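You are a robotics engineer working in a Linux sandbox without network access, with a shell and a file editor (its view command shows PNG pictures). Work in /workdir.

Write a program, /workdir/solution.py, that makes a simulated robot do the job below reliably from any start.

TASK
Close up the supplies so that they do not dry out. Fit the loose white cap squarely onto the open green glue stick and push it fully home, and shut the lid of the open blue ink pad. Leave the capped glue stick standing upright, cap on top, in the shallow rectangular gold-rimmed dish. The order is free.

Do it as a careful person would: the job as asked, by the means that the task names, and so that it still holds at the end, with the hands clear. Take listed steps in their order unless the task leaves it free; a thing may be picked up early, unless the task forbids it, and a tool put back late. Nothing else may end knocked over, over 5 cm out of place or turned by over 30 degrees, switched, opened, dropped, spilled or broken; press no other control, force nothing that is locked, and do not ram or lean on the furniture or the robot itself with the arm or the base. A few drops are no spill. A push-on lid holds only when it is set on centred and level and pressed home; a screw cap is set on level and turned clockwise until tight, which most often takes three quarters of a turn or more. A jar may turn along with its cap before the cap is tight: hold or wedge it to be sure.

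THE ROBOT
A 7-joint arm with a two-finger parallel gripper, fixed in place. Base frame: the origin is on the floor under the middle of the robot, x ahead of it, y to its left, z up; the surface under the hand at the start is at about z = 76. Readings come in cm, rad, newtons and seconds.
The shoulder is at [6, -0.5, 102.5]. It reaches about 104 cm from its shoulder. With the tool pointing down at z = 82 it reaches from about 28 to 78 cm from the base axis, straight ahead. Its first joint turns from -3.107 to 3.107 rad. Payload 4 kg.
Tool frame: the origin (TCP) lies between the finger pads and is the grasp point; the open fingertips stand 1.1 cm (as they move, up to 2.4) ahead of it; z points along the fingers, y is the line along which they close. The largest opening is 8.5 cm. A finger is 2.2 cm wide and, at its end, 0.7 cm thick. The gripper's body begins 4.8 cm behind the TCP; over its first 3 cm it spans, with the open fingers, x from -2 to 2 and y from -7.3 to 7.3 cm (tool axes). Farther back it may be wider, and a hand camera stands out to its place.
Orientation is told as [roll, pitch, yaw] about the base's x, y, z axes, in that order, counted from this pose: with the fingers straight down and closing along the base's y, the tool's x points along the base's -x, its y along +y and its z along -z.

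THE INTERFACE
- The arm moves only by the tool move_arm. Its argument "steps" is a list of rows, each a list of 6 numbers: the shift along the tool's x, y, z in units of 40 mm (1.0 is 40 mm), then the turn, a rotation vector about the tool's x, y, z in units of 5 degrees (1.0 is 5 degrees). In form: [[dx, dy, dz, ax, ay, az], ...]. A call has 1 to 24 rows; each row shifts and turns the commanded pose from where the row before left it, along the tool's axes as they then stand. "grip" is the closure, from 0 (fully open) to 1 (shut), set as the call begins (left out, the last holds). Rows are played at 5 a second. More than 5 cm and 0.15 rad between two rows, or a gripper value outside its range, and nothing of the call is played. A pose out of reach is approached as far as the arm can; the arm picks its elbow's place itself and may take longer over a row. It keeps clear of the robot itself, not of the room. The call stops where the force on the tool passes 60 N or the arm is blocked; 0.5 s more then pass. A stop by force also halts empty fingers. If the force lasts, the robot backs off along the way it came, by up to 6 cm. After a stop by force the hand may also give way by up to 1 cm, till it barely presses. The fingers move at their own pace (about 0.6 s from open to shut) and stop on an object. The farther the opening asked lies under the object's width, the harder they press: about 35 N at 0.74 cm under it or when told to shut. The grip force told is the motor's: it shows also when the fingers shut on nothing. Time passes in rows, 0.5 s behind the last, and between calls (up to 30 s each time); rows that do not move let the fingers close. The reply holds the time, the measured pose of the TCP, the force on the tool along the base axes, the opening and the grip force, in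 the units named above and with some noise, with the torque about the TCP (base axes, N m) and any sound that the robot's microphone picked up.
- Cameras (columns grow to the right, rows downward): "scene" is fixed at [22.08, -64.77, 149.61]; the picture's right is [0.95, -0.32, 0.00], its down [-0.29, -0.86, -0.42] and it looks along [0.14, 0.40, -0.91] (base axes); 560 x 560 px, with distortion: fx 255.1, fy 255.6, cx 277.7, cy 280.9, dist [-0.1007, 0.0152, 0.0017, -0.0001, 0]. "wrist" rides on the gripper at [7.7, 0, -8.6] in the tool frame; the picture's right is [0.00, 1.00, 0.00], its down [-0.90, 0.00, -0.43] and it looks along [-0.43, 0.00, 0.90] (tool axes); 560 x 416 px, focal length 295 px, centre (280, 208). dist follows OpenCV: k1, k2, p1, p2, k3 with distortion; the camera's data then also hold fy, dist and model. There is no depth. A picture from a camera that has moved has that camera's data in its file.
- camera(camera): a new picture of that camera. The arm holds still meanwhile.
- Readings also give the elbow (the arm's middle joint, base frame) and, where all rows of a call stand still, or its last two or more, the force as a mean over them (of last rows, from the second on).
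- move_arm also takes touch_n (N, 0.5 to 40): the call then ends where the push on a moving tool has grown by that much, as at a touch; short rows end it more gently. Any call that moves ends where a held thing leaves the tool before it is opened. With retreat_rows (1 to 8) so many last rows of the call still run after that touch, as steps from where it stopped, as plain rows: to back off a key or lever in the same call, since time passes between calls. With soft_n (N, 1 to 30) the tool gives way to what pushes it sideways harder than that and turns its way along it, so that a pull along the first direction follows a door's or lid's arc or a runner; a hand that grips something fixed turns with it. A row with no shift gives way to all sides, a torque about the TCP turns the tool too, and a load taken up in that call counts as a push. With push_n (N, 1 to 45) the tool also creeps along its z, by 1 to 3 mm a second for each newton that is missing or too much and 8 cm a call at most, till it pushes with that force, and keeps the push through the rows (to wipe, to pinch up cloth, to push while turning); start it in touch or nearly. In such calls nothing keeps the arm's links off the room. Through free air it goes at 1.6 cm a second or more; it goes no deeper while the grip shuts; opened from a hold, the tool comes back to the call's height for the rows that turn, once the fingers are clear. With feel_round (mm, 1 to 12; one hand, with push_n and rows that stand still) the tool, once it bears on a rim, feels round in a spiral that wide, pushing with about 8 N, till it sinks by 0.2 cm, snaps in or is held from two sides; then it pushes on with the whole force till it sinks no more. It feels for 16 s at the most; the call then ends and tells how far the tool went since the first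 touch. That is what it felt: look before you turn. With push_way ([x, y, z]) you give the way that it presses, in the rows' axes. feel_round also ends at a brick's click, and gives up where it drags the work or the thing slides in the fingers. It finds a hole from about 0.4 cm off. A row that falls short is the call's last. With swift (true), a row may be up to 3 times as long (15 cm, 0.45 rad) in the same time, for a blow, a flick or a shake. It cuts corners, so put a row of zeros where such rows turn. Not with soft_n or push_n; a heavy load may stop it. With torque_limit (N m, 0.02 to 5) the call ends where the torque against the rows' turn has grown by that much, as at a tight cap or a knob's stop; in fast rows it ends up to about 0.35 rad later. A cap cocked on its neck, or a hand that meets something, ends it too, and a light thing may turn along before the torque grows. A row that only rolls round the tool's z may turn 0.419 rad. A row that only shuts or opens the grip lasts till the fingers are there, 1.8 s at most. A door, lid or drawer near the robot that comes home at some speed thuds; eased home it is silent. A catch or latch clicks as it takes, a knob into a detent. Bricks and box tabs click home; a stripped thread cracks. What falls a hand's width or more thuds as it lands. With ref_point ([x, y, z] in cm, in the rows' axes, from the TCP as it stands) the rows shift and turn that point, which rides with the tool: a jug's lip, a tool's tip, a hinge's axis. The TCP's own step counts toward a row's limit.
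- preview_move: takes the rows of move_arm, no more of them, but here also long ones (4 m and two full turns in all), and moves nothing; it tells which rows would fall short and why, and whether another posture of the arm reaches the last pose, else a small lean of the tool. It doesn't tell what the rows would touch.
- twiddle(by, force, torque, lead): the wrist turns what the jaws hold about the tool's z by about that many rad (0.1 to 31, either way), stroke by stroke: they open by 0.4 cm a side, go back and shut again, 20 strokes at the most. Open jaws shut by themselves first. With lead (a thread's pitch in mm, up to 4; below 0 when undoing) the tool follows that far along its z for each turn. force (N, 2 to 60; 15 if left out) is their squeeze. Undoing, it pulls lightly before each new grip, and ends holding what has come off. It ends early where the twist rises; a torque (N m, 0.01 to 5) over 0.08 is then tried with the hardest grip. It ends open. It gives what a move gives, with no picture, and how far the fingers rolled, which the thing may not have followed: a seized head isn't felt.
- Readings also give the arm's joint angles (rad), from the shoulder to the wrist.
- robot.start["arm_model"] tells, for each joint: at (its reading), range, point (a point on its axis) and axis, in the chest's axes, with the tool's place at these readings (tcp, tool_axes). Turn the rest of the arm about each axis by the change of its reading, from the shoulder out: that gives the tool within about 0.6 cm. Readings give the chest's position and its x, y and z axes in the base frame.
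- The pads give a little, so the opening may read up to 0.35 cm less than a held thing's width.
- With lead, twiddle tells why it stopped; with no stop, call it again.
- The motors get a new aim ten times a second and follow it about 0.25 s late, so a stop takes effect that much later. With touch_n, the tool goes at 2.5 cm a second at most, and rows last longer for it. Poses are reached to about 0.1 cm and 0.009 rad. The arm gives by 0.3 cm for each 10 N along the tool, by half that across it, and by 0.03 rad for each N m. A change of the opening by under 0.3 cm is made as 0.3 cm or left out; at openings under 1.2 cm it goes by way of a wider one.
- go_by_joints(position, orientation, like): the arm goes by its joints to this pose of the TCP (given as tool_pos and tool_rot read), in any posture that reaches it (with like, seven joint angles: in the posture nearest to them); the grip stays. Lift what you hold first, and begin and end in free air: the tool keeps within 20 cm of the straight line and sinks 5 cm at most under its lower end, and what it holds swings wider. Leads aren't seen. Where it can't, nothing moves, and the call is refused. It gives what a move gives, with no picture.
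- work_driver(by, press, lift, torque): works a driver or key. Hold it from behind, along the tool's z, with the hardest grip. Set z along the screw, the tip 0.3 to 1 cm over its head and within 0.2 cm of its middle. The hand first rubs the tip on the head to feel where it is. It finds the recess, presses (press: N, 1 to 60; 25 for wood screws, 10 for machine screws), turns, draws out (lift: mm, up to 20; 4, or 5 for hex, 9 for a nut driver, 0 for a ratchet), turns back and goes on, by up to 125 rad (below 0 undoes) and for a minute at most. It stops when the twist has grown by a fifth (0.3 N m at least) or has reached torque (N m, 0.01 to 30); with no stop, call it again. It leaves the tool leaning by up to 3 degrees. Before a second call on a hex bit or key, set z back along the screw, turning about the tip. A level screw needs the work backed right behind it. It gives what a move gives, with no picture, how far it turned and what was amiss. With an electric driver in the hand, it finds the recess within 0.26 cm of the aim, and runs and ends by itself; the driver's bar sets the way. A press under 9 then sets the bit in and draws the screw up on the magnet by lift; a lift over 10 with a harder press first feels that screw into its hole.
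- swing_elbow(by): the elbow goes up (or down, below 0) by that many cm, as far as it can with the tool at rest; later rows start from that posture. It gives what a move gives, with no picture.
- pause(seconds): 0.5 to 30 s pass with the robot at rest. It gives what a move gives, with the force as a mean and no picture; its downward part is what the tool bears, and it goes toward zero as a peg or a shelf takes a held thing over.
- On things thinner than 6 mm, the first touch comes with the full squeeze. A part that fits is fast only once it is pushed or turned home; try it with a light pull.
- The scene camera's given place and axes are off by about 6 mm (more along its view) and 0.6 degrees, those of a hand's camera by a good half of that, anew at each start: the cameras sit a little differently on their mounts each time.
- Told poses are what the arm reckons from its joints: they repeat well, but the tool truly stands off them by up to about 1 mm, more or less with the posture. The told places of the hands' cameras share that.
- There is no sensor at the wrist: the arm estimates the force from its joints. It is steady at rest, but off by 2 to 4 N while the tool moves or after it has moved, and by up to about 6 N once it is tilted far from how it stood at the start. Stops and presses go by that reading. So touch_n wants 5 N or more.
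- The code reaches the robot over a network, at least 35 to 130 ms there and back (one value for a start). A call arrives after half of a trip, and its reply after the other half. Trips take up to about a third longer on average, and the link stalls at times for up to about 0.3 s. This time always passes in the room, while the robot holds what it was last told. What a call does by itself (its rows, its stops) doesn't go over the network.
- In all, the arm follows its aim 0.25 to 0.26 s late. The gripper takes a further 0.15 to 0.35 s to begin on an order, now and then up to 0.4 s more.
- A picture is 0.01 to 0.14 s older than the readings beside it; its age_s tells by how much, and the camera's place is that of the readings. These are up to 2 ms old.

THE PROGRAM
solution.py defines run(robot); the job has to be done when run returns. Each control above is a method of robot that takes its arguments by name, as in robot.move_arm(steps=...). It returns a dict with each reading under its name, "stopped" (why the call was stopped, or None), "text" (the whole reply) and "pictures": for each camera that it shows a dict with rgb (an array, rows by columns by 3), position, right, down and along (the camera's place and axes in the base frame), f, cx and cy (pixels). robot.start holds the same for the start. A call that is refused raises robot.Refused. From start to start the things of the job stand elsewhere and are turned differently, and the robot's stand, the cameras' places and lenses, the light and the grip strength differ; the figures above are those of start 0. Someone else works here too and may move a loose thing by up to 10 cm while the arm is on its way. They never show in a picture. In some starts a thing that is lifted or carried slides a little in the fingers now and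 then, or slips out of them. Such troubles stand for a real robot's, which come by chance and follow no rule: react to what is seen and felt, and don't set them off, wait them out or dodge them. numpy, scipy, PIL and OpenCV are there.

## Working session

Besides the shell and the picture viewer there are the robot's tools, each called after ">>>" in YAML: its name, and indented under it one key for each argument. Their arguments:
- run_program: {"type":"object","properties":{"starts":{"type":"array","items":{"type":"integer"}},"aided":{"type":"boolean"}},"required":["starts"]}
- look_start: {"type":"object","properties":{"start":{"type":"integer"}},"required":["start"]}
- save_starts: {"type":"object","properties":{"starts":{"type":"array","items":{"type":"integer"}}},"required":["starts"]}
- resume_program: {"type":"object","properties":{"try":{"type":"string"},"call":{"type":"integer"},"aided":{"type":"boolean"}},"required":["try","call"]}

Start 0 reads:
time_s: 0.0
tool_pos: [44.6, -11.14, 106.98]
tool_rot: [0.0, 0.0, 0.0]
wrist_force: [0.0, 0.0, 0.0]
moment: [0.0, 0.0, 0.0]
width: 8.52
finger_force: 0.0
joint angles: [-0.014, 0.222, 0.346, 1.538, -0.075, 1.395, -2.777]
elbow: [15.51, -0.71, 143.49]
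chest position: [-0.0, 0.01, 102.48]
chest axes: [[1.0, 0.0, 0.0], [0.0, 1.0, 0.0], [0.0, 0.0, 1.0]]
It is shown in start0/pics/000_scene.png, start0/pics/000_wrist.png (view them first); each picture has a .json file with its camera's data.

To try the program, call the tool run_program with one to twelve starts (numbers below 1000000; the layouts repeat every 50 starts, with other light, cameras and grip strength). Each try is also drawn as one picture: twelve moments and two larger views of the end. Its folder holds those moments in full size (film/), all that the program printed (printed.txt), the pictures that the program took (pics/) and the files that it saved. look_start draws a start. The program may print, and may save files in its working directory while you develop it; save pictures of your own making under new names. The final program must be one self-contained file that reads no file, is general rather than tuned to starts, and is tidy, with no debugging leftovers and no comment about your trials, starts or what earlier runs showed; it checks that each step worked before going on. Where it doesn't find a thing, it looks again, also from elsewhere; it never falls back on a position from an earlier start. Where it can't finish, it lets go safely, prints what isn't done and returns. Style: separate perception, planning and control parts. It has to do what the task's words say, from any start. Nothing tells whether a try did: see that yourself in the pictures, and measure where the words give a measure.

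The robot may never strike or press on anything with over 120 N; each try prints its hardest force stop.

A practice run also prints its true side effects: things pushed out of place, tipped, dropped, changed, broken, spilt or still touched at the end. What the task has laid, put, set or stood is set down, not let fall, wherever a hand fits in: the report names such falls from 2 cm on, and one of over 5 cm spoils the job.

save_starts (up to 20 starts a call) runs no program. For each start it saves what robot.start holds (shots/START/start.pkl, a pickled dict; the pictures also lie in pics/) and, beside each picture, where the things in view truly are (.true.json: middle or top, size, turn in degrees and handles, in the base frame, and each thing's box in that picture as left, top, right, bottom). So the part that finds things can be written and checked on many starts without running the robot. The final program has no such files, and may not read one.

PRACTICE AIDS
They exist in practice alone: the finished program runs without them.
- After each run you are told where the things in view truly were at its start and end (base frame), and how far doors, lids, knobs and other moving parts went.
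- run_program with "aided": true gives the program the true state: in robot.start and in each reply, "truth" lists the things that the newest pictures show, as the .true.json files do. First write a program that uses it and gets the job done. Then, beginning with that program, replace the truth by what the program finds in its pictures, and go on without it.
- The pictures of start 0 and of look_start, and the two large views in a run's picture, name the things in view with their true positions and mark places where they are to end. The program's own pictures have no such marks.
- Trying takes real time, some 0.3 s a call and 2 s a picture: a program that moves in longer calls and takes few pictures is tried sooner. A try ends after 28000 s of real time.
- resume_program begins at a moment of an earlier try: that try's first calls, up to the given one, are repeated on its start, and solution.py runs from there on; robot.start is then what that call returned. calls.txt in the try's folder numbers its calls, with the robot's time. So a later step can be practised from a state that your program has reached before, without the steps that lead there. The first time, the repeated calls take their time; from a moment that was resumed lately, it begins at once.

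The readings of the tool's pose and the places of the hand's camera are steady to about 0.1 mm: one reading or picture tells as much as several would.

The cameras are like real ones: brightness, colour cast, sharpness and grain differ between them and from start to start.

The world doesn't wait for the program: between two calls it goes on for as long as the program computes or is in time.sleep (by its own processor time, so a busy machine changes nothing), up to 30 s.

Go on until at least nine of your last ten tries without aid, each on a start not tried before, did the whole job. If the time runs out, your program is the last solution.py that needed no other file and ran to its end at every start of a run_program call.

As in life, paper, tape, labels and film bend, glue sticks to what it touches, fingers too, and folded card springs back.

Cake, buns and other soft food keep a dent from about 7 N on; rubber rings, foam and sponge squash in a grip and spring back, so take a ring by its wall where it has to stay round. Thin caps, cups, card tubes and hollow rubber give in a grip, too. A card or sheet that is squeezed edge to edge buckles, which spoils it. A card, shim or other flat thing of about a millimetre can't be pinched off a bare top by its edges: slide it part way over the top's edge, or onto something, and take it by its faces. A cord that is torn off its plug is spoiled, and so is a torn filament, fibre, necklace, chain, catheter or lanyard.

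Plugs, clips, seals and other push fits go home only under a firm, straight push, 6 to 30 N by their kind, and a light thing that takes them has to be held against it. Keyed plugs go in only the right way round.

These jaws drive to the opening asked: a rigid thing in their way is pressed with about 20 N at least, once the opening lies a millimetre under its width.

```bash
cd /workdir; ls -laR . | head -50; cat start0/pics/*.json; nproc; free -g; python3 -V; python3 -c "import cv2, numpy, scipy; print(cv2.__version__, numpy.__version__, scipy.__version__)"; pip list 2>/dev/null
```

```text
.:
total 16
drwxr-xr-x  4 agent agent 4096 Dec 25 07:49 .
drwxr-xr-x 22 root  root  4096 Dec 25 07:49 ..
drwxr-xr-x  2 agent agent 4096 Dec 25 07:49 pics
drwxr-xr-x  3 agent agent 4096 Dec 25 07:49 start0

./pics:
total 8
drwxr-xr-x 2 agent agent 4096 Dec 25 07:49 .
drwxr-xr-x 4 agent agent 4096 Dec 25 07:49 ..

./start0:
total 12
drwxr-xr-x 3 agent agent 4096 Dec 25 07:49 .
drwxr-xr-x 4 agent agent 4096 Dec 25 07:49 ..
drwxr-xr-x 2 agent agent 4096 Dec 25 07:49 pics

./start0/pics:
total 788
drwxr-xr-x 2 agent agent   4096 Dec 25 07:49 .
drwxr-xr-x 3 agent agent   4096 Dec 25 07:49 ..
-rw-r--r-- 1 agent agent    273 Jan  1  1970 000_scene.json
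-rw-r--r-- 1 agent agent 446927 Jan  1  1970 000_scene.png
-rw-r--r-- 1 agent agent    194 Jan  1  1970 000_wrist.json
-rw-r--r-- 1 agent agent 339898 Jan  1  1970 000_wrist.png
{"position": [22.08, -64.77, 149.61], "right": [0.9458, -0.3248, 0.0], "down": [-0.2943, -0.8571, -0.4229], "along": [0.1374, 0.4, -0.9062], "f": 255.1, "cx": 277.7, "cy": 280.9, "fy": 255.6, "dist": [-0.1007, 0.0152, 0.0017, -0.0001, 0], "model": "radial", "age_s": 0.046}{"position": [36.85, -11.15, 115.56], "right": [-0.0004, 1.0, 0.0004], "down": [0.9026, 0.0002, 0.4305], "along": [0.4305, 0.0005, -0.9026], "f": 295.3, "cx": 280.0, "cy": 208.0, "age_s": 0.027}2
               total        used        free      shared  buff/cache   available
Mem:               3           0           3           0           0           3
Swap:              0           0           0
Python 3.13.15
4.12.0 2.3.5 1.16.1
```

View /workdir/start0/pics/000_scene.png

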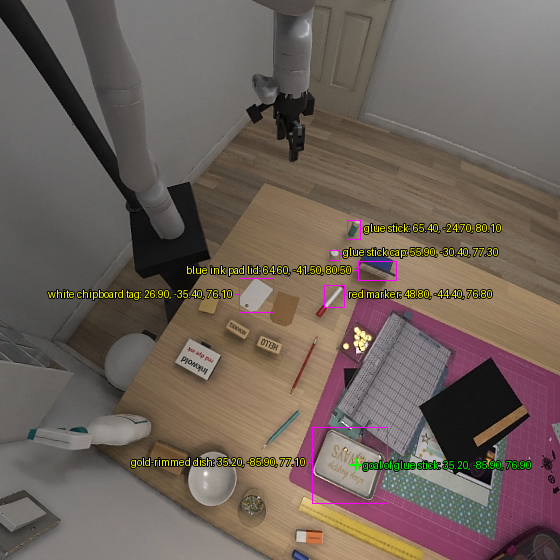

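View /workdir/start0/pics/000_wrist.png

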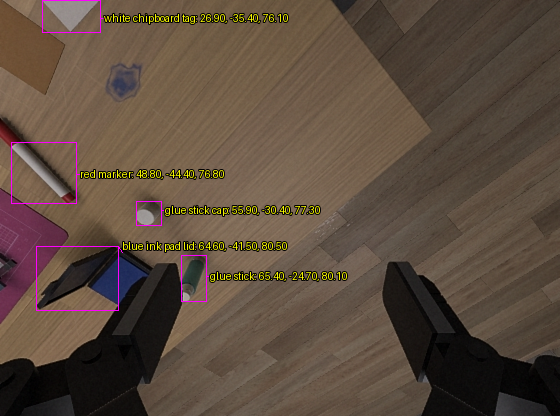

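>>> save_starts:
  starts: [0,1,2,3,4,5,6,7,8,9,10,11,12,13,14,15,16,17,18,19]

```text
shots/0: start.pkl, pics/000_scene.true.json, pics/000_wrist.true.json
shots/1: start.pkl, pics/000_scene.true.json, pics/000_wrist.true.json
shots/2: start.pkl, pics/000_scene.true.json, pics/000_wrist.true.json
shots/3: start.pkl, pics/000_scene.true.json, pics/000_wrist.true.json
shots/4: start.pkl, pics/000_scene.true.json, pics/000_wrist.true.json
shots/5: start.pkl, pics/000_scene.true.json, pics/000_wrist.true.json
shots/6: start.pkl, pics/000_scene.true.json, pics/000_wrist.true.json
shots/7: start.pkl, pics/000_scene.true.json, pics/000_wrist.true.json
shots/8: start.pkl, pics/000_scene.true.json, pics/000_wrist.true.json
shots/9: start.pkl, pics/000_scene.true.json, pics/000_wrist.true.json
shots/10: start.pkl, pics/000_scene.true.json, pics/000_wrist.true.json
shots/11: start.pkl, pics/000_scene.true.json, pics/000_wrist.true.json
shots/12: start.pkl, pics/000_scene.true.json, pics/000_wrist.true.json
shots/13: start.pkl, pics/000_scene.true.json, pics/000_wrist.true.json
shots/14: start.pkl, pics/000_scene.true.json, pics/000_wrist.true.json
shots/15: start.pkl, pics/000_scene.true.json, pics/000_wrist.true.json
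shots/16: start.pkl, pics/000_scene.true.json, pics/000_wrist.true.json
shots/17: start.pkl, pics/000_scene.true.json, pics/000_wrist.true.json
shots/18: start.pkl, pics/000_scene.true.json, pics/000_wrist.true.json
shots/19: start.pkl, pics/000_scene.true.json, pics/000_wrist.true.json
```

```bash
cd /workdir; ls -R shots/0 shots/1; cat shots/0/pics/*.true.json; python3 -c "
import pickle
d=pickle.load(open('shots/0/start.pkl','rb'))
for k,v in d.items():
    if k=='pictures':
        for c,p in v.items(): print(c,{a:(b if a!='rgb' else b.shape) for a,b in p.items()})
    else: print(k,v)
"
```

```text
shots/0:
pics
start.pkl

shots/0/pics:
000_scene.json
000_scene.png
000_scene.true.json
000_wrist.json
000_wrist.png
000_wrist.true.json

shots/1:
pics
start.pkl

shots/1/pics:
000_scene.json
000_scene.png
000_scene.true.json
000_wrist.json
000_wrist.png
000_wrist.true.json
{"time_s": 0.0, "things": [{"name": "glue stick", "centre": [65.4, -24.7, 80.1], "size": [2.5, 2.5, 8.3], "yaw": -111.0, "tilt": 0, "foot_top_z": [76.0, 84.3], "box": [347, 220, 360, 239]}, {"name": "blue ink pad lid", "centre": [64.6, -41.5, 80.5], "handles": [[63.5, -42.6, 84.4]], "moves": "turns", "axis": [0.71, -0.71, 0.0], "pivot": [65.9, -40.2, 77.0], "now": 110.1, "shut_open": [0.0, 150.0], "box": [358, 261, 396, 280]}, {"name": "gold-rimmed dish", "centre": [35.2, -85.9, 77.1], "size": [15.8, 11.2, 1.8], "yaw": 135.0, "tilt": 0, "foot_top_z": [76.2, 78.0], "box": [312, 427, 387, 503]}, {"name": "glue stick cap", "centre": [55.9, -30.4, 77.3], "size": [2.7, 2.6, 2.7], "yaw": 135.0, "tilt": 0, "foot_top_z": [76.0, 78.7], "box": [329, 250, 339, 260]}, {"name": "white chipboard tag", "centre": [26.9, -35.4, 76.1], "size": [7.0, 10.0, 0.2], "yaw": 126.0, "tilt": 0, "foot_top_z": [76.0, 76.1], "box":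 [239, 278, 273, 312]}, {"name": "red marker", "centre": [48.8, -44.4, 76.8], "size": [1.4, 1.4, 12.2], "yaw": 121.0, "tilt": 89, "foot_top_z": [75.8, 77.7], "box": [324, 285, 344, 307]}]}{"time_s": 0.0, "things": [{"name": "glue stick", "centre": [65.4, -24.7, 80.1], "size": [2.5, 2.5, 8.3], "yaw": -111.0, "tilt": 0, "foot_top_z": [76.0, 84.3], "box": [181, 255, 206, 301]}, {"name": "blue ink pad lid", "centre": [64.6, -41.5, 80.5], "handles": [[63.5, -42.6, 84.4]], "moves": "turns", "axis": [0.71, -0.71, 0.0], "pivot": [65.9, -40.2, 77.0], "now": 110.1, "shut_open": [0.0, 150.0], "box": [36, 246, 118, 310]}, {"name": "gold-rimmed dish", "centre": [35.2, -85.9, 77.1], "size": [15.8, 11.2, 1.8], "yaw": 135.0, "tilt": 0, "foot_top_z": [76.2, 78.0]}, {"name": "glue stick cap", "centre": [55.9, -30.4, 77.3], "size": [2.7, 2.6, 2.7], "yaw": 135.0, "tilt": 0, "foot_top_z": [76.0, 78.7], "box": [136, 201, 161, 225]}, {"name": "white chipboard tag", "centre": [26.9, -35.4, 76.1], "size": [7.0, 10.0, 0.2], "yaw": 126.0, "tilt": 0, "foot_top_z": [76.0, 76.1], "box": [42, 0, 100, 32]}, {"name": "red marker", "centre": [48.8, -44.4, 76.8], "size": [1.4, 1.4, 12.2], "yaw": 121.0, "tilt": 89, "foot_top_z": [75.8, 77.7], "box": [11, 142, 76, 203]}]}stopped None
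text time_s: 0.0
tool_pos: [44.6, -11.14, 106.98]
tool_rot: [0.0, 0.0, 0.0]
wrist_force: [0.0, 0.0, 0.0]
moment: [0.0, 0.0, 0.0]
width: 8.52
finger_force: 0.0
joint angles: [-0.014, 0.222, 0.346, 1.538, -0.075, 1.395, -2.777]
elbow: [15.51, -0.71, 143.49]
chest position: [-0.0, 0.01, 102.48]
chest axes: [[1.0, 0.0, 0.0], [0.0, 1.0, 0.0], [0.0, 0.0, 1.0]]
time_s 0.0
tool_pos [44.6, -11.14, 106.98]
tool_rot [0.0, 0.0, 0.0]
wrist_force [0.0, 0.0, 0.0]
moment [0.0, 0.0, 0.0]
width 8.52
finger_force 0.0
joint angles [-0.014, 0.222, 0.346, 1.538, -0.075, 1.395, -2.777]
elbow [15.51, -0.71, 143.49]
chest position [-0.0, 0.01, 102.48]
chest axes [[1.0, 0.0, 0.0], [0.0, 1.0, 0.0], [0.0, 0.0, 1.0]]
scene {'position': array([ 22.08, -64.77, 149.61]), 'right': array([ 0.9458, -0.3248,  0.    ]), 'down': array([-0.2943, -0.8571, -0.4229]), 'along': array([ 0.1374,  0.4   , -0.9062]), 'f': 255.1, 'cx': 277.7, 'cy': 280.9, 'fy': 255.6, 'dist': array([-1.007e-01,  1.520e-02,  1.700e-03, -1.000e-04,  0.000e+00]), 'model': 'radial', 'age_s': 0.046, 'rgb': (560, 560, 3)}
wrist {'position': array([ 36.85, -11.15, 115.56]), 'right': array([-4.e-04,  1.e+00,  4.e-04]), 'down': array([9.026e-01, 2.000e-04, 4.305e-01]), 'along': array([ 4.305e-01,  5.000e-04, -9.026e-01]), 'f': 295.3, 'cx': 280.0, 'cy': 208.0, 'age_s': 0.027, 'rgb': (416, 560, 3)}
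arm_model {'at': [-0.01396, 0.22235, 0.34592, 1.53746, -0.07557, 1.39522, -2.77595], 'range': [[-3.05433, 3.05433], [-2.19911, 2.19911], [-3.05433, 3.05433], [0.03491, 2.53073], [-3.05433, 3.05433], [-2.04204, 2.04204], [-3.05433, 3.05433]], 'point': [[6.0, 0.0, -12.84], [5.99, -0.54, 0.0], [10.62, -1.24, 20.52], [15.48, -0.71, 40.99], [34.87, -7.44, 37.3], [44.61, -11.15, 35.45], [44.61, -11.14, 18.7]], 'axis': [[0.0, 0.0, 1.0], [0.0139, 0.9999, 0.0], [-0.2205, 0.0031, -0.9754], [0.3438, 0.9361, -0.0748], [-0.9196, 0.3517, 0.1749], [0.3572, 0.934, -0.0005], [0.0004, 0.0003, 1.0]], 'slides': [False, False, False, False, False, False, False], 'tcp': [44.61, -11.15, 4.5], 'tool_axes': [[-1.0, -0.0004, 0.0004], [-0.0004, 1.0, -0.0003], [-0.0004, -0.0003, -1.0]]}
```

>>> save_starts:
  starts: [20,21,22,23,24,25,26,27,28,29,30,31,32,33,34,35,36,37,38,39]

```text
shots/20: start.pkl, pics/000_scene.true.json, pics/000_wrist.true.json
shots/21: start.pkl, pics/000_scene.true.json, pics/000_wrist.true.json
shots/22: start.pkl, pics/000_scene.true.json, pics/000_wrist.true.json
shots/23: start.pkl, pics/000_scene.true.json, pics/000_wrist.true.json
shots/24: start.pkl, pics/000_scene.true.json, pics/000_wrist.true.json
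shots/25: start.pkl, pics/000_scene.true.json, pics/000_wrist.true.json
shots/26: start.pkl, pics/000_scene.true.json, pics/000_wrist.true.json
shots/27: start.pkl, pics/000_scene.true.json, pics/000_wrist.true.json
shots/28: start.pkl, pics/000_scene.true.json, pics/000_wrist.true.json
shots/29: start.pkl, pics/000_scene.true.json, pics/000_wrist.true.json
shots/30: start.pkl, pics/000_scene.true.json, pics/000_wrist.true.json
shots/31: start.pkl, pics/000_scene.true.json, pics/000_wrist.true.json
shots/32: start.pkl, pics/000_scene.true.json, pics/000_wrist.true.json
shots/33: start.pkl, pics/000_scene.true.json, pics/000_wrist.true.json
shots/34: start.pkl, pics/000_scene.true.json, pics/000_wrist.true.json
shots/35: start.pkl, pics/000_scene.true.json, pics/000_wrist.true.json
shots/36: start.pkl, pics/000_scene.true.json, pics/000_wrist.true.json
shots/37: start.pkl, pics/000_scene.true.json, pics/000_wrist.true.json
shots/38: start.pkl, pics/000_scene.true.json, pics/000_wrist.true.json
shots/39: start.pkl, pics/000_scene.true.json, pics/000_wrist.true.json
```

```bash
cd /workdir; cat > summ.py <<'E'
import pickle,json,sys,glob,numpy as np
for s in sorted(int(p.split('/')[1]) for p in glob.glob('shots/*')):
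    d=pickle.load(open(f'shots/{s}/start.pkl','rb'))
    th={}
    for c in ('wrist','scene'):
        for t in json.load(open(f'shots/{s}/pics/000_{c}.true.json'))['things']: th[t['name']]=t
    sc=d['pictures']['scene']
    print(s,'tool',d['tool_pos'],d['tool_rot'],'cam',sc['position'],sc['along'],sc['f'],sc['rgb'].shape, d['chest position'])
    for n,t in th.items():
        print('    ',n,{k:v for k,v in t.items() if k not in('name','moves','shut_open','tilt')})
E
python3 summ.py | head -150
```

```text
0 tool [44.6, -11.14, 106.98] [0.0, 0.0, 0.0] cam [ 22.08 -64.77 149.61] [ 0.1374  0.4    -0.9062] 255.1 (560, 560, 3) [-0.0, 0.01, 102.48]
     glue stick {'centre': [65.4, -24.7, 80.1], 'size': [2.5, 2.5, 8.3], 'yaw': -111.0, 'foot_top_z': [76.0, 84.3], 'box': [347, 220, 360, 239]}
     blue ink pad lid {'centre': [64.6, -41.5, 80.5], 'handles': [[63.5, -42.6, 84.4]], 'axis': [0.71, -0.71, 0.0], 'pivot': [65.9, -40.2, 77.0], 'now': 110.1, 'box': [358, 261, 396, 280]}
     gold-rimmed dish {'centre': [35.2, -85.9, 77.1], 'size': [15.8, 11.2, 1.8], 'yaw': 135.0, 'foot_top_z': [76.2, 78.0], 'box': [312, 427, 387, 503]}
     glue stick cap {'centre': [55.9, -30.4, 77.3], 'size': [2.7, 2.6, 2.7], 'yaw': 135.0, 'foot_top_z': [76.0, 78.7], 'box': [329, 250, 339, 260]}
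     white chipboard tag {'centre': [26.9, -35.4, 76.1], 'size': [7.0, 10.0, 0.2], 'yaw': 126.0, 'foot_top_z': [76.0, 76.1], 'box': [239, 278, 273, 312]}
     red marker {'centre': [48.8, -44.4, 76.8], 'size': [1.4, 1.4, 12.2], 'yaw': 121.0, 'foot_top_z': [75.8, 77.7], 'box': [324, 285, 344, 307]}
1 tool [45.79, -4.43, 107.33] [0.0, 0.0, -0.004] cam [  5.41  64.76 133.79] [ 0.6879 -0.4163 -0.5945] 262.8 (560, 560, 3) [0.01, 0.01, 102.49]
     glue stick {'centre': [33.5, 16.9, 80.1], 'size': [2.5, 2.5, 8.3], 'yaw': 77.0, 'foot_top_z': [76.0, 84.3], 'box': [364, 321, 378, 347]}
     blue ink pad lid {'centre': [75.0, 16.3, 80.5], 'handles': [[75.0, 14.8, 84.4]], 'axis': [1.0, 0.0, 0.0], 'pivot': [75.0, 18.2, 77.0], 'now': 110.1, 'box': [280, 249, 302, 279]}
     gold-rimmed dish {'centre': [85.7, -35.9, 77.1], 'size': [15.8, 11.2, 1.8], 'yaw': 180.0, 'foot_top_z': [76.2, 78.0], 'box': [346, 222, 382, 241]}
     white chipboard tag {'centre': [44.0, -6.0, 76.1], 'size': [7.0, 10.0, 0.2], 'yaw': 171.0, 'foot_top_z': [76.0, 76.1], 'box': [374, 289, 406, 307]}
     brown chipboard tag {'centre': [54.0, -6.0, 76.1], 'size': [7.0, 10.0, 0.2], 'yaw': -173.0, 'foot_top_z': [76.0, 76.1], 'box': [355, 275, 383, 292]}
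     memories stamp {'centre': [45.0, -18.0, 77.5], 'size': [6.6, 3.0, 3.0], 'yaw': 175.0, 'foot_top_z': [76.0, 79.0], 'box': [401, 273, 421, 290]}
     hello stamp {'centre': [55.0, -18.0, 77.5], 'size': [6.6, 3.0, 3.0], 'yaw': -176.0, 'foot_top_z': [76.0, 79.0], 'box': [380, 262, 399, 276]}
     crepe glue eraser {'centre': [33.0, -15.0, 76.5], 'size': [5.0, 5.0, 1.1], 'yaw': -168.0, 'foot_top_z': [76.0, 77.1], 'box': [423, 297, 443, 312]}
     red marker cap {'centre': [64.5, -2.0, 76.8], 'size': [1.7, 1.9, 3.7], 'yaw': 166.0, 'foot_top_z': [75.6, 77.9], 'box': [340, 268, 348, 273]}
     red marker {'centre': [65.9, 3.1, 76.8], 'size': [1.4, 1.4, 12.2], 'yaw': 166.0, 'foot_top_z': [75.8, 77.7], 'box': [316, 269, 341, 277]}
     pencil {'centre': [66.0, -18.0, 76.4], 'size': [17.2, 0.8, 0.8], 'yaw': -92.0, 'foot_top_z': [76.0, 76.8], 'box': [353, 254, 382, 265]}
     red ink pad lid {'centre': [39.0, -29.9, 77.6], 'handles': [[39.0, -25.7, 77.7]], 'axis': [1.0, 0.0, 0.0], 'pivot': [39.0, -33.8, 77.0], 'now': -0.0, 'box': [424, 270, 459, 290]}
     glue stick cap {'centre': [61.0, 18.0, 77.3], 'size': [2.7, 2.6, 2.7], 'yaw': 180.0, 'foot_top_z': [76.0, 78.7], 'box': [305, 286, 313, 295]}
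     red ink pad {'centre': [39.0, -30.0, 76.7], 'size': [10.4, 7.4, 1.4], 'yaw': 180.0, 'foot_top_z': [76.0, 77.4], 'box': [425, 277, 458, 292]}
     gold button {'centre': [76.1, -2.8, 76.8], 'size': [1.9, 1.9, 0.3], 'yaw': -146.0, 'foot_top_z': [76.6, 77.0]}
2 tool [42.03, 8.72, 108.21] [0.0, 0.0, 0.0] cam [ 22.28  64.54 133.89] [ 0.4725 -0.7741 -0.4213] 297.4 (560, 560, 3) [-0.0, 0.0, 102.48]
     glue stick {'centre': [57.4, 12.3, 80.1], 'size': [2.5, 2.5, 8.3], 'yaw': -67.0, 'foot_top_z': [76.0, 84.3], 'box': [256, 351, 266, 380]}
     blue ink pad lid {'centre': [75.0, 16.3, 80.5], 'handles': [[75.0, 14.8, 84.4]], 'axis': [1.0, 0.0, 0.0], 'pivot': [75.0, 18.2, 77.0], 'now': 110.1, 'box': [185, 333, 218, 370]}
     gold-rimmed dish {'centre': [85.7, -35.8, 77.1], 'size': [15.8, 11.2, 1.8], 'yaw': 180.0, 'foot_top_z': [76.2, 78.0], 'box': [247, 276, 288, 295]}
     white chipboard tag {'centre': [44.0, -6.0, 76.1], 'size': [7.0, 10.0, 0.2], 'yaw': 171.0, 'foot_top_z': [76.0, 76.1], 'box': [313, 345, 348, 370]}
     glue stick cap {'centre': [61.0, 18.0, 77.3], 'size': [2.7, 2.6, 2.7], 'yaw': -180.0, 'foot_top_z': [76.0, 78.7], 'box': [233, 374, 244, 389]}
     brown chipboard tag {'centre': [54.0, -6.0, 76.1], 'size': [7.0, 10.0, 0.2], 'yaw': -173.0, 'foot_top_z': [76.0, 76.1], 'box': [286, 336, 316, 358]}
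     red marker {'centre': [65.9, 3.1, 76.8], 'size': [1.4, 1.4, 12.2], 'yaw': 166.0, 'foot_top_z': [75.8, 77.7], 'box': [237, 340, 264, 358]}
     red marker cap {'centre': [64.5, -2.0, 76.8], 'size': [1.7, 1.9, 3.7], 'yaw': 166.0, 'foot_top_z': [75.6, 77.9], 'box': [262, 336, 273, 345]}
     crepe glue eraser {'centre': [33.0, -15.0, 76.5], 'size': [5.0, 5.0, 1.1], 'yaw': -168.0, 'foot_top_z': [76.0, 77.1], 'box': [367, 342, 385, 357]}
     memories stamp {'centre': [45.0, -18.0, 77.5], 'size': [6.6, 3.0, 3.0], 'yaw': 175.0, 'foot_top_z': [76.0, 79.0], 'box': [332, 323, 354, 339]}
     hello stamp {'centre': [55.0, -18.0, 77.5], 'size': [6.6, 3.0, 3.0], 'yaw': -176.0, 'foot_top_z': [76.0, 79.0], 'box': [305, 316, 326, 330]}
3 tool [44.7, -10.58, 111.76] [0.002, 0.0, 0.002] cam [  5.38 -64.85 133.72] [ 0.6505  0.2644 -0.712 ] 276.8 (560, 560, 3) [0.02, 0.0, 102.47]
     glue stick {'centre': [45.1, -16.5, 80.1], 'size': [2.5, 2.5, 8.3], 'yaw': -149.0, 'foot_top_z': [76.0, 84.3], 'box': [162, 263, 178, 289]}
     blue ink pad lid {'centre': [64.6, -41.5, 80.5], 'handles': [[63.5, -42.6, 84.4]], 'axis': [0.71, -0.71, 0.0], 'pivot': [65.9, -40.2, 77.0], 'now': 110.1, 'box': [259, 242, 295, 265]}
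     gold-rimmed dish {'centre': [35.2, -85.9, 77.1], 'size': [15.8, 11.2, 1.8], 'yaw': 135.0, 'foot_top_z': [76.2, 78.0], 'box': [378, 367, 471, 449]}
     glue stick cap {'centre': [55.9, -30.4, 77.3], 'size': [2.7, 2.6, 2.7], 'yaw': 135.0, 'foot_top_z': [76.0, 78.7], 'box': [226, 265, 236, 277]}
4 tool [35.93, 28.67, 110.58] [0.0, 0.0, 0.0] cam [ 22.29  64.63 133.79] [ 0.4915 -0.63   -0.6013] 323.0 (560, 560, 3) [0.0, -0.01, 102.49]
     glue stick {'centre': [32.8, 2.1, 80.1], 'size': [2.5, 2.5, 8.3], 'yaw': 17.0, 'foot_top_z': [76.0, 84.3], 'box': [393, 305, 410, 336]}
     blue ink pad lid {'centre': [75.0, 16.3, 80.5], 'handles': [[75.0, 14.8, 84.4]], 'axis': [1.0, 0.0, 0.0], 'pivot': [75.0, 18.2, 77.0], 'now': 110.1, 'box': [217, 265, 250, 304]}
     gold-rimmed dish {'centre': [85.7, -35.9, 77.1], 'size': [15.8, 11.2, 1.8], 'yaw': 180.0, 'foot_top_z': [76.2, 78.0], 'box': [283, 206, 329, 229]}
     glue stick cap {'centre': [61.0, 18.0, 77.3], 'size': [2.7, 2.6, 2.7], 'yaw': 180.0, 'foot_top_z': [76.0, 78.7], 'box': [264, 310, 275, 324]}
5 tool [39.96, -17.76, 110.46] [0.0, 0.0, 0.0] cam [ 40.11  64.53 133.8 ] [ 0.1874 -0.7937 -0.5788] 336.5 (560, 560, 3) [-0.03, 0.01, 102.47]
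     glue stick {'centre': [40.1, 26.9, 80.1], 'size': [2.5, 2.5, 8.3], 'yaw': -56.0, 'foot_top_z': [76.0, 84.3], 'box': [315, 386, 332, 423]}
     blue ink pad lid {'centre': [75.0, 16.3, 80.5], 'handles': [[75.0, 14.8, 84.4]], 'axis': [1.0, 0.0, 0.0], 'pivot': [75.0, 18.2, 77.0], 'now': 110.1, 'box': [152, 312, 196, 353]}
     gold-rimmed dish {'centre': [85.7, -35.9, 77.1], 'size': [15.8, 11.2, 1.8], 'yaw': 180.0, 'foot_top_z': [76.2, 78.0], 'box': [191, 224, 241, 247]}
     memories stamp {'centre': [45.0, -18.0, 77.5], 'size': [6.6, 3.0, 3.0], 'yaw': 175.0, 'foot_top_z': [76.0, 79.0], 'box': [312, 268, 336, 284]}
     crepe glue eraser {'centre': [33.0, -15.0, 76.5], 'size': [5.0, 5.0, 1.1], 'yaw': -168.0, 'foot_top_z': [76.0, 77.1], 'box': [355, 284, 376, 297]}
     red ink pad lid {'centre': [39.0, -29.9, 77.6], 'handles': [[39.0, -25.7, 77.7]], 'axis': [1.0, 0.0, 0.0], 'pivot': [39.0, -33.8, 77.0], 'now': -0.0, 'box': [330, 249, 364, 267]}
     red ink pad {'centre': [39.0, -30.0, 76.7], 'size': [10.4, 7.4, 1.4], 'yaw': 180.0, 'foot_top_z': [76.0, 77.4], 'box': [329, 263, 363, 270]}
     hello stamp {'centre': [55.0, -18.0, 77.5], 'size': [6.6, 3.0, 3.0], 'yaw': -176.0, 'foot_top_z': [76.0, 79.0], 'box': [280, 264, 302, 279]}
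     white chipboard tag {'centre': [44.0, -6.0, 76.1], 'size': [7.0, 10.0, 0.2], 'yaw': 171.0, 'foot_top_z': [76.0, 76.1], 'box': [304, 293, 338, 321]}
     brown chipboard tag {'centre': [54.0, -6.0, 76.1], 'size': [7.0, 10.0, 0.2], 'yaw': -173.0, 'foot_top_z': [76.0, 76.1], 'box': [271, 289, 299, 314]}
     spray cleaner trigger {'centre': [28.5, -54.3, 98.5], 'handles': [[27.9, -54.5, 98.0]], 'axis': [0.34, -0.94, 0.0], 'pivot': [28.9, -54.1, 100.8], 'now': -0.0, 'box': [386, 168, 391, 180]}
     pencil {'centre': [66.0, -18.0, 76.4], 'size': [17.2, 0.8, 0.8], 'yaw': -92.0, 'foot_top_z': [76.0, 76.8], 'box': [245, 256, 264, 287]}
     daylight lamp switch rocker {'centre': [36.0, -61.0, 106.3], 'handles': [[36.0, -61.1, 104.3]], 'axis': [-1.0, 0.0, 0.0], 'pivot': [36.0, -61.1, 106.3], 'now': 7.0, 'box': [363, 135, 377, 152]}
     spray cleaner {'centre': [32.0, -53.0, 89.5], 'size': [11.1, 5.8, 27.0], 'yaw': 20.0, 'foot_top_z': [76.0, 103.0], 'box': [353, 158, 397, 236]}
     red marker cap {'centre': [64.5, -2.0, 76.8], 'size': [1.7, 1.9, 3.7], 'yaw': 166.0, 'foot_top_z': [75.6, 77.9], 'box': [239, 297, 251, 308]}
6 tool [27.32, -37.34, 106.15] [0.002, 0.0, 0.002] cam [ 39.96  64.47 133.89] [-0.077  -0.9046 -0.4192] 322.1 (560, 560, 3) [-0.01, -0.0, 102.46]
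     glue stick {'centre': [55.7, -20.9, 80.1], 'size': [2.5, 2.5, 8.3], 'yaw': 154.0, 'foot_top_z': [76.0, 84.3], 'box': [194, 312, 205, 339]}
     blue ink pad lid {'centre': [64.6, -41.5, 80.5], 'handles': [[63.5, -42.6, 84.4]], 'axis': [0.71, -0.71, 0.0], 'pivot': [65.9, -40.2, 77.0], 'now': 110.1, 'box': [171, 281, 194, 308]}
     gold-rimmed dish {'centre': [35.2, -85.9, 77.1], 'size': [15.8, 11.2, 1.8], 'yaw': 135.0, 'foot_top_z': [76.2, 78.0], 'box': [241, 249, 277, 265]}
     white chipboard tag {'centre': [26.9, -35.4, 76.1], 'size': [7.0, 10.0, 0.2], 'yaw': 126.0, 'foot_top_z': [76.0, 76.1], 'box': [270, 302, 302, 318]}
     memories stamp {'centre': [19.1, -44.5, 77.5], 'size': [6.6, 3.0, 3.0], 'yaw': 130.0, 'foot_top_z': [76.0, 79.0], 'box': [296, 286, 314, 300]}
     brown chipboard tag {'centre': [33.9, -42.4, 76.1], 'size': [7.0, 10.0, 0.2], 'yaw': 142.0, 'foot_top_z': [76.0, 76.1], 'box': [251, 294, 280, 309]}
     hello stamp {'centre': [26.2, -51.6, 77.5], 'size': [6.6, 3.0, 3.0], 'yaw': 139.0, 'foot_top_z': [76.0, 79.0], 'box': [276, 279, 293, 292]}
     crepe glue eraser {'centre': [12.7, -33.9, 76.5], 'size': [5.0, 5.0, 1.1], 'yaw': 147.0, 'foot_top_z': [76.0, 77.1], 'box': [319, 303, 336, 314]}
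     red marker cap {'centre': [44.2, -47.0, 76.8], 'size': [1.7, 1.9, 3.7], 'yaw': 121.0, 'foot_top_z': [75.6, 77.9], 'box': [234, 291, 244, 297]}
     red ink pad lid {'centre': [6.5, -48.7, 77.6], 'handles': [[9.4, -45.7, 77.7]], 'axis': [0.71, -0.71, 0.0], 'pivot': [3.7, -51.5, 77.0], 'now': -0.0, 'box': [319, 280, 351, 295]}
     red marker {'centre': [48.8, -44.4, 76.8], 'size': [1.4, 1.4, 12.2], 'yaw': 121.0, 'foot_top_z': [75.8, 77.7], 'box': [211, 294, 236, 304]}
     pencil {'centre': [33.9, -59.4, 76.4], 'size': [17.2, 0.8, 0.8], 'yaw': -137.0, 'foot_top_z': [76.0, 76.8], 'box': [249, 274, 279, 289]}
     red ink pad {'centre': [6.4, -48.8, 76.7], 'size': [10.4, 7.4, 1.4], 'yaw': 135.0, 'foot_top_z': [76.0, 77.4], 'box': [319, 288, 350, 297]}
     glue stick cap {'centre': [55.9, -30.4, 77.3], 'size': [2.7, 2.6, 2.7], 'yaw': 135.0, 'foot_top_z': [76.0, 78.7], 'box': [201, 311, 208, 322]}
     gold button {'centre': [46.8, -59.0, 76.8], 'size': [1.9, 1.9, 0.3], 'yaw': -106.0, 'foot_top_z': [76.6, 77.0]}
     clear charm box {'centre': [50.0, -59.1, 77.6], 'size': [7.6, 10.0, 2.8], 'yaw': 123.0, 'foot_top_z': [76.2, 79.0], 'box': [211, 271, 241, 288]}
7 tool [32.87, 31.58, 102.97] [0.0, 0.0, -0.002] cam [ 40.09  49.49 133.87] [ 0.1637 -0.8703 -0.4645] 255.4 (560, 560, 3) [-0.01, -0.02, 102.47]
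     glue stick {'centre': [40.3, 6.4, 80.1], 'size': [2.5, 2.5, 8.3], 'yaw': 109.0, 'foot_top_z': [76.0, 84.3], 'box': [300, 381, 313, 409]}
     blue ink pad lid {'centre': [75.0, 16.3, 80.5], 'handles': [[75.0, 14.8, 84.4]], 'axis': [1.0, 0.0, 0.0], 'pivot': [75.0, 18.2, 77.0], 'now': 110.1, 'box': [137, 383, 178, 423]}
     gold-rimmed dish {'centre': [85.7, -35.9, 77.1], 'size': [15.8, 11.2, 1.8], 'yaw': 180.0, 'foot_top_z': [76.2, 78.0], 'box': [185, 289, 228, 308]}
     glue stick cap {'centre': [61.0, 18.0, 77.3], 'size': [2.7, 2.6, 2.7], 'yaw': 180.0, 'foot_top_z': [76.0, 78.7], 'box': [204, 421, 217, 438]}
8 tool [35.88, 24.68, 107.94] [0.0, 0.0, 0.0] cam [ 22.18  64.65 149.7 ] [ 0.3089 -0.5886 -0.7471] 307.7 (560, 560, 3) [-0.01, -0.01, 102.5]
     glue stick {'centre': [53.1, 9.7, 80.1], 'size': [2.5, 2.5, 8.3], 'yaw': 112.0, 'foot_top_z': [76.0, 84.3], 'box': [270, 268, 279, 290]}
     blue ink pad lid {'centre': [75.0, 16.3, 80.5], 'handles': [[75.0, 14.8, 84.4]], 'axis': [1.0, 0.0, 0.0], 'pivot': [75.0, 18.2, 77.0], 'now': 110.1, 'box': [190, 252, 218, 284]}
     gold-rimmed dish {'centre': [85.7, -35.9, 77.1], 'size': [15.8, 11.2, 1.8], 'yaw': 180.0, 'foot_top_z': [76.2, 78.0], 'box': [237, 178, 279, 201]}
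     glue stick cap {'centre': [61.0, 18.0, 77.3], 'size': [2.7, 2.6, 2.7], 'yaw': 180.0, 'foot_top_z': [76.0, 78.7], 'box': [234, 288, 243, 300]}
     white chipboard tag {'centre': [44.0, -6.0, 76.1], 'size': [7.0, 10.0, 0.2], 'yaw': 171.0, 'foot_top_z': [76.0, 76.1], 'box': [311, 254, 334, 278]}
9 tool [43.49, 14.94, 103.66] [0.0, 0.0, 0.0] cam [ 39.96  64.58 133.73] [-0.0752 -0.7103 -0.6998] 258.7 (560, 560, 3) [-0.01, -0.0, 102.48]
     glue stick {'centre': [50.0, 35.4, 80.1], 'size': [2.5, 2.5, 8.3], 'yaw': -122.0, 'foot_top_z': [76.0, 84.3], 'box': [212, 354, 229, 381]}
     blue ink pad lid {'centre': [75.0, 16.3, 80.5], 'handles': [[75.0, 14.8, 84.4]], 'axis': [1.0, 0.0, 0.0], 'pivot': [75.0, 18.2, 77.0], 'now': 110.1, 'box': [111, 291, 155, 322]}
     gold-rimmed dish {'centre': [85.7, -35.9, 77.1], 'size': [15.8, 11.2, 1.8], 'yaw': 180.0, 'foot_top_z': [76.2, 78.0], 'box': [127, 212, 171, 230]}
     glue stick cap {'centre': [61.0, 18.0, 77.3], 'size': [2.7, 2.6, 2.7], 'yaw': 180.0, 'foot_top_z': [76.0, 78.7], 'box': [180, 310, 192, 323]}
     white chipboard tag {'centre': [44.0, -6.0, 76.1], 'size': [7.0, 10.0, 0.2], 'yaw': 171.0, 'foot_top_z': [76.0, 76.1], 'box': [234, 252, 258, 271]}
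     brown chipboard tag {'centre': [54.0, -6.0, 76.1], 'size': [7.0, 10.0, 0.2], 'yaw': -173.0, 'foot_top_z': [76.0, 76.1], 'box': [208, 253, 229, 273]}
     red marker {'centre': [65.9, 3.1, 76.8], 'size': [1.4, 1.4, 12.2], 'yaw': 166.0, 'foot_top_z': [75.8, 77.7], 'box': [168, 272, 186, 296]}
     red marker cap {'centre': [64.5, -2.0, 76.8], 'size': [1.7, 1.9, 3.7], 'yaw': 166.0, 'foot_top_z': [75.6, 77.9], 'box': [181, 266, 190, 276]}
     crepe glue eraser {'centre': [33.0, -15.0, 76.5], 'size': [5.0, 5.0, 1.1], 'yaw': -168.0, 'foot_top_z': [76.0, 77.1], 'box': [268, 237, 284, 249]}
     memories stamp {'centre': [45.0, -18.0, 77.5], 'size': [6.6, 3.0, 3.0], 'yaw': 175.0, 'foot_top_z': [76.0, 79.0], 'box': [235, 232, 254, 243]}
     blue ink pad {'centre': [75.0, 22.0, 76.7], 'size': [10.4, 7.4, 1.4], 'yaw': 180.0, 'foot_top_z': [76.0, 77.4], 'box': [110, 320, 156, 347]}
     hello stamp {'centre': [55.0, -18.0, 77.5], 'size': [6.6, 3.0, 3.0], 'yaw': -176.0, 'foot_top_z': [76.0, 79.0], 'box': [208, 234, 227, 245]}
10 tool [47.29, -3.46, 108.97] [0.0, -0.002, 0.002] cam [ 22.27  64.73 149.7 ] [ 0.4609 -0.4727 -0.7511] 310.6 (560, 560, 3) [0.01, 0.0, 102.49]
     glue stick {'centre': [30.7, 13.8, 80.1], 'size': [2.5, 2.5, 8.3], 'yaw': -8.0, 'foot_top_z': [76.0, 84.3], 'box': [384, 322, 399, 346]}
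     blue ink pad lid {'centre': [75.0, 16.3, 80.5], 'handles': [[75.0, 14.8, 84.4]], 'axis': [1.0, 0.0, 0.0], 'pivot': [75.0, 18.2, 77.0], 'now': 110.1, 'box': [252, 238, 282, 273]}
     gold-rimmed dish {'centre': [85.7, -35.8, 77.1], 'size': [15.8, 11.2, 1.8], 'yaw': 180.0, 'foot_top_z': [76.2, 78.0], 'box': [315, 175, 358, 201]}
     white chipboard tag {'centre': [44.0, -6.0, 76.1], 'size': [7.0, 10.0, 0.2], 'yaw': 171.0, 'foot_top_z': [76.0, 76.1], 'box': [366, 266, 400, 291]}
     brown chipboard tag {'centre': [54.0, -6.0, 76.1], 'size': [7.0, 10.0, 0.2], 'yaw': -173.0, 'foot_top_z': [76.0, 76.1], 'box': [342, 251, 373, 275]}
     memories stamp {'centre': [45.0, -18.0, 77.5], 'size': [6.6, 3.0, 3.0], 'yaw': 175.0, 'foot_top_z': [76.0, 79.0], 'box': [390, 243, 413, 262]}
     hello stamp {'centre': [55.0, -18.0, 77.5], 'size': [6.6, 3.0, 3.0], 'yaw': -176.0, 'foot_top_z': [76.0, 79.0], 'box': [366, 231, 388, 248]}
     red marker cap {'centre': [64.5, -2.0, 76.8], 'size': [1.7, 1.9, 3.7], 'yaw': 166.0, 'foot_top_z': [75.6, 77.9], 'box': [321, 247, 333, 255]}
     crepe glue eraser {'centre': [33.0, -15.0, 76.5], 'size': [5.0, 5.0, 1.1], 'yaw': -168.0, 'foot_top_z': [76.0, 77.1], 'box': [419, 270, 439, 288]}
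     red marker {'centre': [65.9, 3.1, 76.8], 'size': [1.4, 1.4, 12.2], 'yaw': 166.0, 'foot_top_z': [75.8, 77.7], 'box': [298, 251, 323, 265]}
     pencil {'centre': [66.0, -18.0, 76.4], 'size': [17.2, 0.8, 0.8], 'yaw': -92.0, 'foot_top_z': [76.0, 76.8], 'box': [334, 217, 364, 239]}
     glue stick cap {'centre': [61.0, 18.0, 77.3], 'size': [2.7, 2.6, 2.7], 'yaw': -180.0, 'foot_top_z': [76.0, 78.7], 'box': [291, 282, 300, 294]}
     red ink pad lid {'centre': [39.0, -29.9, 77.6], 'handles': [[39.0, -25.7, 77.7]], 'axis': [1.0, 0.0, 0.0], 'pivot': [39.0, -33.8, 77.0], 'now': -0.0, 'box': [415, 232, 451, 258]}
     gold button {'centre': [76.1, -2.8, 76.8], 'size': [1.9, 1.9, 0.3], 'yaw': -146.0, 'foot_top_z': [76.6, 77.0]}
     red ink pad {'centre': [39.0, -30.0, 76.7], 'size': [10.4, 7.4, 1.4], 'yaw': -180.0, 'foot_top_z': [76.0, 77.4], 'box': [414, 244, 450, 260]}
11 tool [46.01, -0.3, 102.28] [0.0, -0.002, -0.002] cam [  5.27 -64.87 149.64] [ 0.4685  0.2127 -0.8575] 332.8 (560, 560, 3) [-0.01, 0.0, 102.48]
     glue stick {'centre': [48.6, -22.9, 80.1], 'size': [2.5, 2.5, 8.3], 'yaw': -179.0, 'foot_top_z': [76.0, 84.3], 'box': [199, 226, 213, 250]}
     blue ink pad lid {'centre': [61.0, -45.1, 80.5], 'handles': [[59.9, -46.1, 84.4]], 'axis': [0.71, -0.71, 0.0], 'pivot': [62.4, -43.7, 77.0], 'now': 110.1, 'box': [279, 218, 320, 240]}
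     gold-rimmed dish {'centre': [29.8, -92.4, 77.1], 'size': [15.8, 11.2, 1.8], 'yaw': 140.0, 'foot_top_z': [76.2, 78.0], 'box': [403, 378, 493, 461]}
     glue stick cap {'centre': [52.3, -33.9, 77.3], 'size': [2.7, 2.6, 2.7], 'yaw': 135.0, 'foot_top_z': [76.0, 78.7], 'box': [244, 240, 254, 254]}
12 tool [33.55, -25.33, 103.47] [0.0, 0.0, -0.002] cam [  5.36  64.72 149.78] [ 0.6273 -0.4813 -0.6122] 287.3 (560, 560, 3) [0.02, 0.01, 102.48]
     glue stick {'centre': [49.0, 2.4, 80.1], 'size': [2.5, 2.5, 8.3], 'yaw': 27.0, 'foot_top_z': [76.0, 84.3], 'box': [338, 301, 347, 323]}
     blue ink pad lid {'centre': [75.0, 16.3, 80.5], 'handles': [[75.0, 14.8, 84.4]], 'axis': [1.0, 0.0, 0.0], 'pivot': [75.0, 18.2, 77.0], 'now': 110.1, 'box': [256, 274, 278, 304]}
     gold-rimmed dish {'centre': [85.7, -35.9, 77.1], 'size': [15.8, 11.2, 1.8], 'yaw': 180.0, 'foot_top_z': [76.2, 78.0], 'box': [321, 233, 357, 254]}
     red ink pad lid {'centre': [39.0, -29.9, 77.6], 'handles': [[39.0, -25.7, 77.7]], 'axis': [1.0, 0.0, 0.0], 'pivot': [39.0, -33.8, 77.0], 'now': -0.0, 'box': [399, 285, 432, 307]}
     red ink pad {'centre': [39.0, -30.0, 76.7], 'size': [10.4, 7.4, 1.4], 'yaw': 180.0, 'foot_top_z': [76.0, 77.4], 'box': [398, 293, 431, 309]}
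     crepe glue eraser {'centre': [33.0, -15.0, 76.5], 'size': [5.0, 5.0, 1.1], 'yaw': -168.0, 'foot_top_z': [76.0, 77.1], 'box': [398, 315, 416, 331]}
     memories stamp {'centre': [45.0, -18.0, 77.5], 'size': [6.6, 3.0, 3.0], 'yaw': 175.0, 'foot_top_z': [76.0, 79.0], 'box': [376, 292, 394, 308]}
     spray cleaner trigger {'centre': [28.5, -54.3, 98.5], 'handles': [[27.9, -54.5, 98.0]], 'axis': [0.34, -0.94, 0.0], 'pivot': [28.9, -54.1, 100.8], 'now': -0.0, 'box': [484, 238, 490, 249]}
     spray cleaner {'centre': [32.0, -53.0, 89.5], 'size': [11.1, 5.8, 27.0], 'yaw': 20.0, 'foot_top_z': [76.0, 103.0], 'box': [443, 227, 497, 290]}
     hello stamp {'centre': [55.0, -18.0, 77.5], 'size': [6.6, 3.0, 3.0], 'yaw': -176.0, 'foot_top_z': [76.0, 79.0], 'box': [356, 279, 374, 294]}
     white chipboard tag {'centre': [44.0, -6.0, 76.1], 'size': [7.0, 10.0, 0.2], 'yaw': 171.0, 'foot_top_z': [76.0, 76.1], 'box': [350, 308, 380, 329]}
     bottom left embellishment cabinet drawer {'centre': [12.6, -53.9, 93.0], 'handles': [[12.6, -45.6, 94.6]], 'axis': [0.0, 1.0, 0.0], 'now': 0.0, 'box': [502, 264, 517, 287]}
     brown chipboard tag {'centre': [54.0, -6.0, 76.1], 'size': [7.0, 10.0, 0.2], 'yaw': -173.0, 'foot_top_z': [76.0, 76.1], 'box': [331, 294, 359, 314]}
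     felt wiping block {'centre': [45.0, -54.0, 77.4], 'size': [9.0, 5.0, 2.8], 'yaw': -172.0, 'foot_top_z': [76.0, 78.8], 'box': [419, 260, 443, 276]}
     middle middle embellishment cabinet drawer {'centre': [2.0, -53.9, 100.8], 'handles': [[2.0, -45.6, 102.4]], 'axis': [0.0, 1.0, 0.0], 'now': 0.0, 'box': [561, 267, 581, 291]}
     top middle embellishment cabinet drawer {'centre': [2.0, -53.9, 108.5], 'handles': [[2.0, -45.6, 110.1]], 'axis': [0.0, 1.0, 0.0], 'now': 0.0, 'box': [572, 243, 581, 267]}
13 tool [45.68, -8.04, 102.32] [0.0, 0.0, -0.002] cam [ 22.32  64.57 149.91] [ 0.5458 -0.7432 -0.387 ] 314.4 (560, 560, 3) [-0.0, 0.0, 102.47]
     glue stick {'centre': [59.8, 10.7, 80.1], 'size': [2.5, 2.5, 8.3], 'yaw': 152.0, 'foot_top_z': [76.0, 84.3], 'box': [281, 405, 290, 432]}
     blue ink pad lid {'centre': [75.0, 16.3, 80.5], 'handles': [[75.0, 14.8, 84.4]], 'axis': [1.0, 0.0, 0.0], 'pivot': [75.0, 18.2, 77.0], 'now': 110.1, 'box': [217, 386, 249, 426]}
     gold-rimmed dish {'centre': [85.7, -35.9, 77.1], 'size': [15.8, 11.2, 1.8], 'yaw': 180.0, 'foot_top_z': [76.2, 78.0], 'box': [278, 317, 320, 341]}
     white chipboard tag {'centre': [44.0, -6.0, 76.1], 'size': [7.0, 10.0, 0.2], 'yaw': 171.0, 'foot_top_z': [76.0, 76.1], 'box': [341, 404, 376, 434]}
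     memories stamp {'centre': [45.0, -18.0, 77.5], 'size': [6.6, 3.0, 3.0], 'yaw': 175.0, 'foot_top_z': [76.0, 79.0], 'box': [361, 379, 384, 399]}
     brown chipboard tag {'centre': [54.0, -6.0, 76.1], 'size': [7.0, 10.0, 0.2], 'yaw': -173.0, 'foot_top_z': [76.0, 76.1], 'box': [314, 391, 345, 418]}
     hello stamp {'centre': [55.0, -18.0, 77.5], 'size': [6.6, 3.0, 3.0], 'yaw': -176.0, 'foot_top_z': [76.0, 79.0], 'box': [334, 369, 356, 386]}
     crepe glue eraser {'centre': [33.0, -15.0, 76.5], 'size': [5.0, 5.0, 1.1], 'yaw': -168.0, 'foot_top_z': [76.0, 77.1], 'box': [396, 403, 414, 422]}
     red marker cap {'centre': [64.5, -2.0, 76.8], 'size': [1.7, 1.9, 3.7], 'yaw': 166.0, 'foot_top_z': [75.6, 77.9], 'box': [291, 390, 302, 400]}Traceback (most recent call last):
  File "/workdir/summ.py", line 10, in <module>
    print('    ',n,{k:v for k,v in t.items() if k not in('name','moves','shut_open','tilt')})
    ~~~~~^^^^^^^^^^^^^^^^^^^^^^^^^^^^^^^^^^^^^^^^^^^^^^^^^^^^^^^^^^^^^^^^^^^^^^^^^^^^^^^^^^^^
BrokenPipeError: [Errno 32] Broken pipe
```

>>> save_starts:
  starts: [40,41,42,43,44,45,46,47,48,49]

```text
shots/40: start.pkl, pics/000_scene.true.json, pics/000_wrist.true.json
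shots/41: start.pkl, pics/000_scene.true.json, pics/000_wrist.true.json
shots/42: start.pkl, pics/000_scene.true.json, pics/000_wrist.true.json
shots/43: start.pkl, pics/000_scene.true.json, pics/000_wrist.true.json
shots/44: start.pkl, pics/000_scene.true.json, pics/000_wrist.true.json
shots/45: start.pkl, pics/000_scene.true.json, pics/000_wrist.true.json
shots/46: start.pkl, pics/000_scene.true.json, pics/000_wrist.true.json
shots/47: start.pkl, pics/000_scene.true.json, pics/000_wrist.true.json
shots/48: start.pkl, pics/000_scene.true.json, pics/000_wrist.true.json
shots/49: start.pkl, pics/000_scene.true.json, pics/000_wrist.true.json
```

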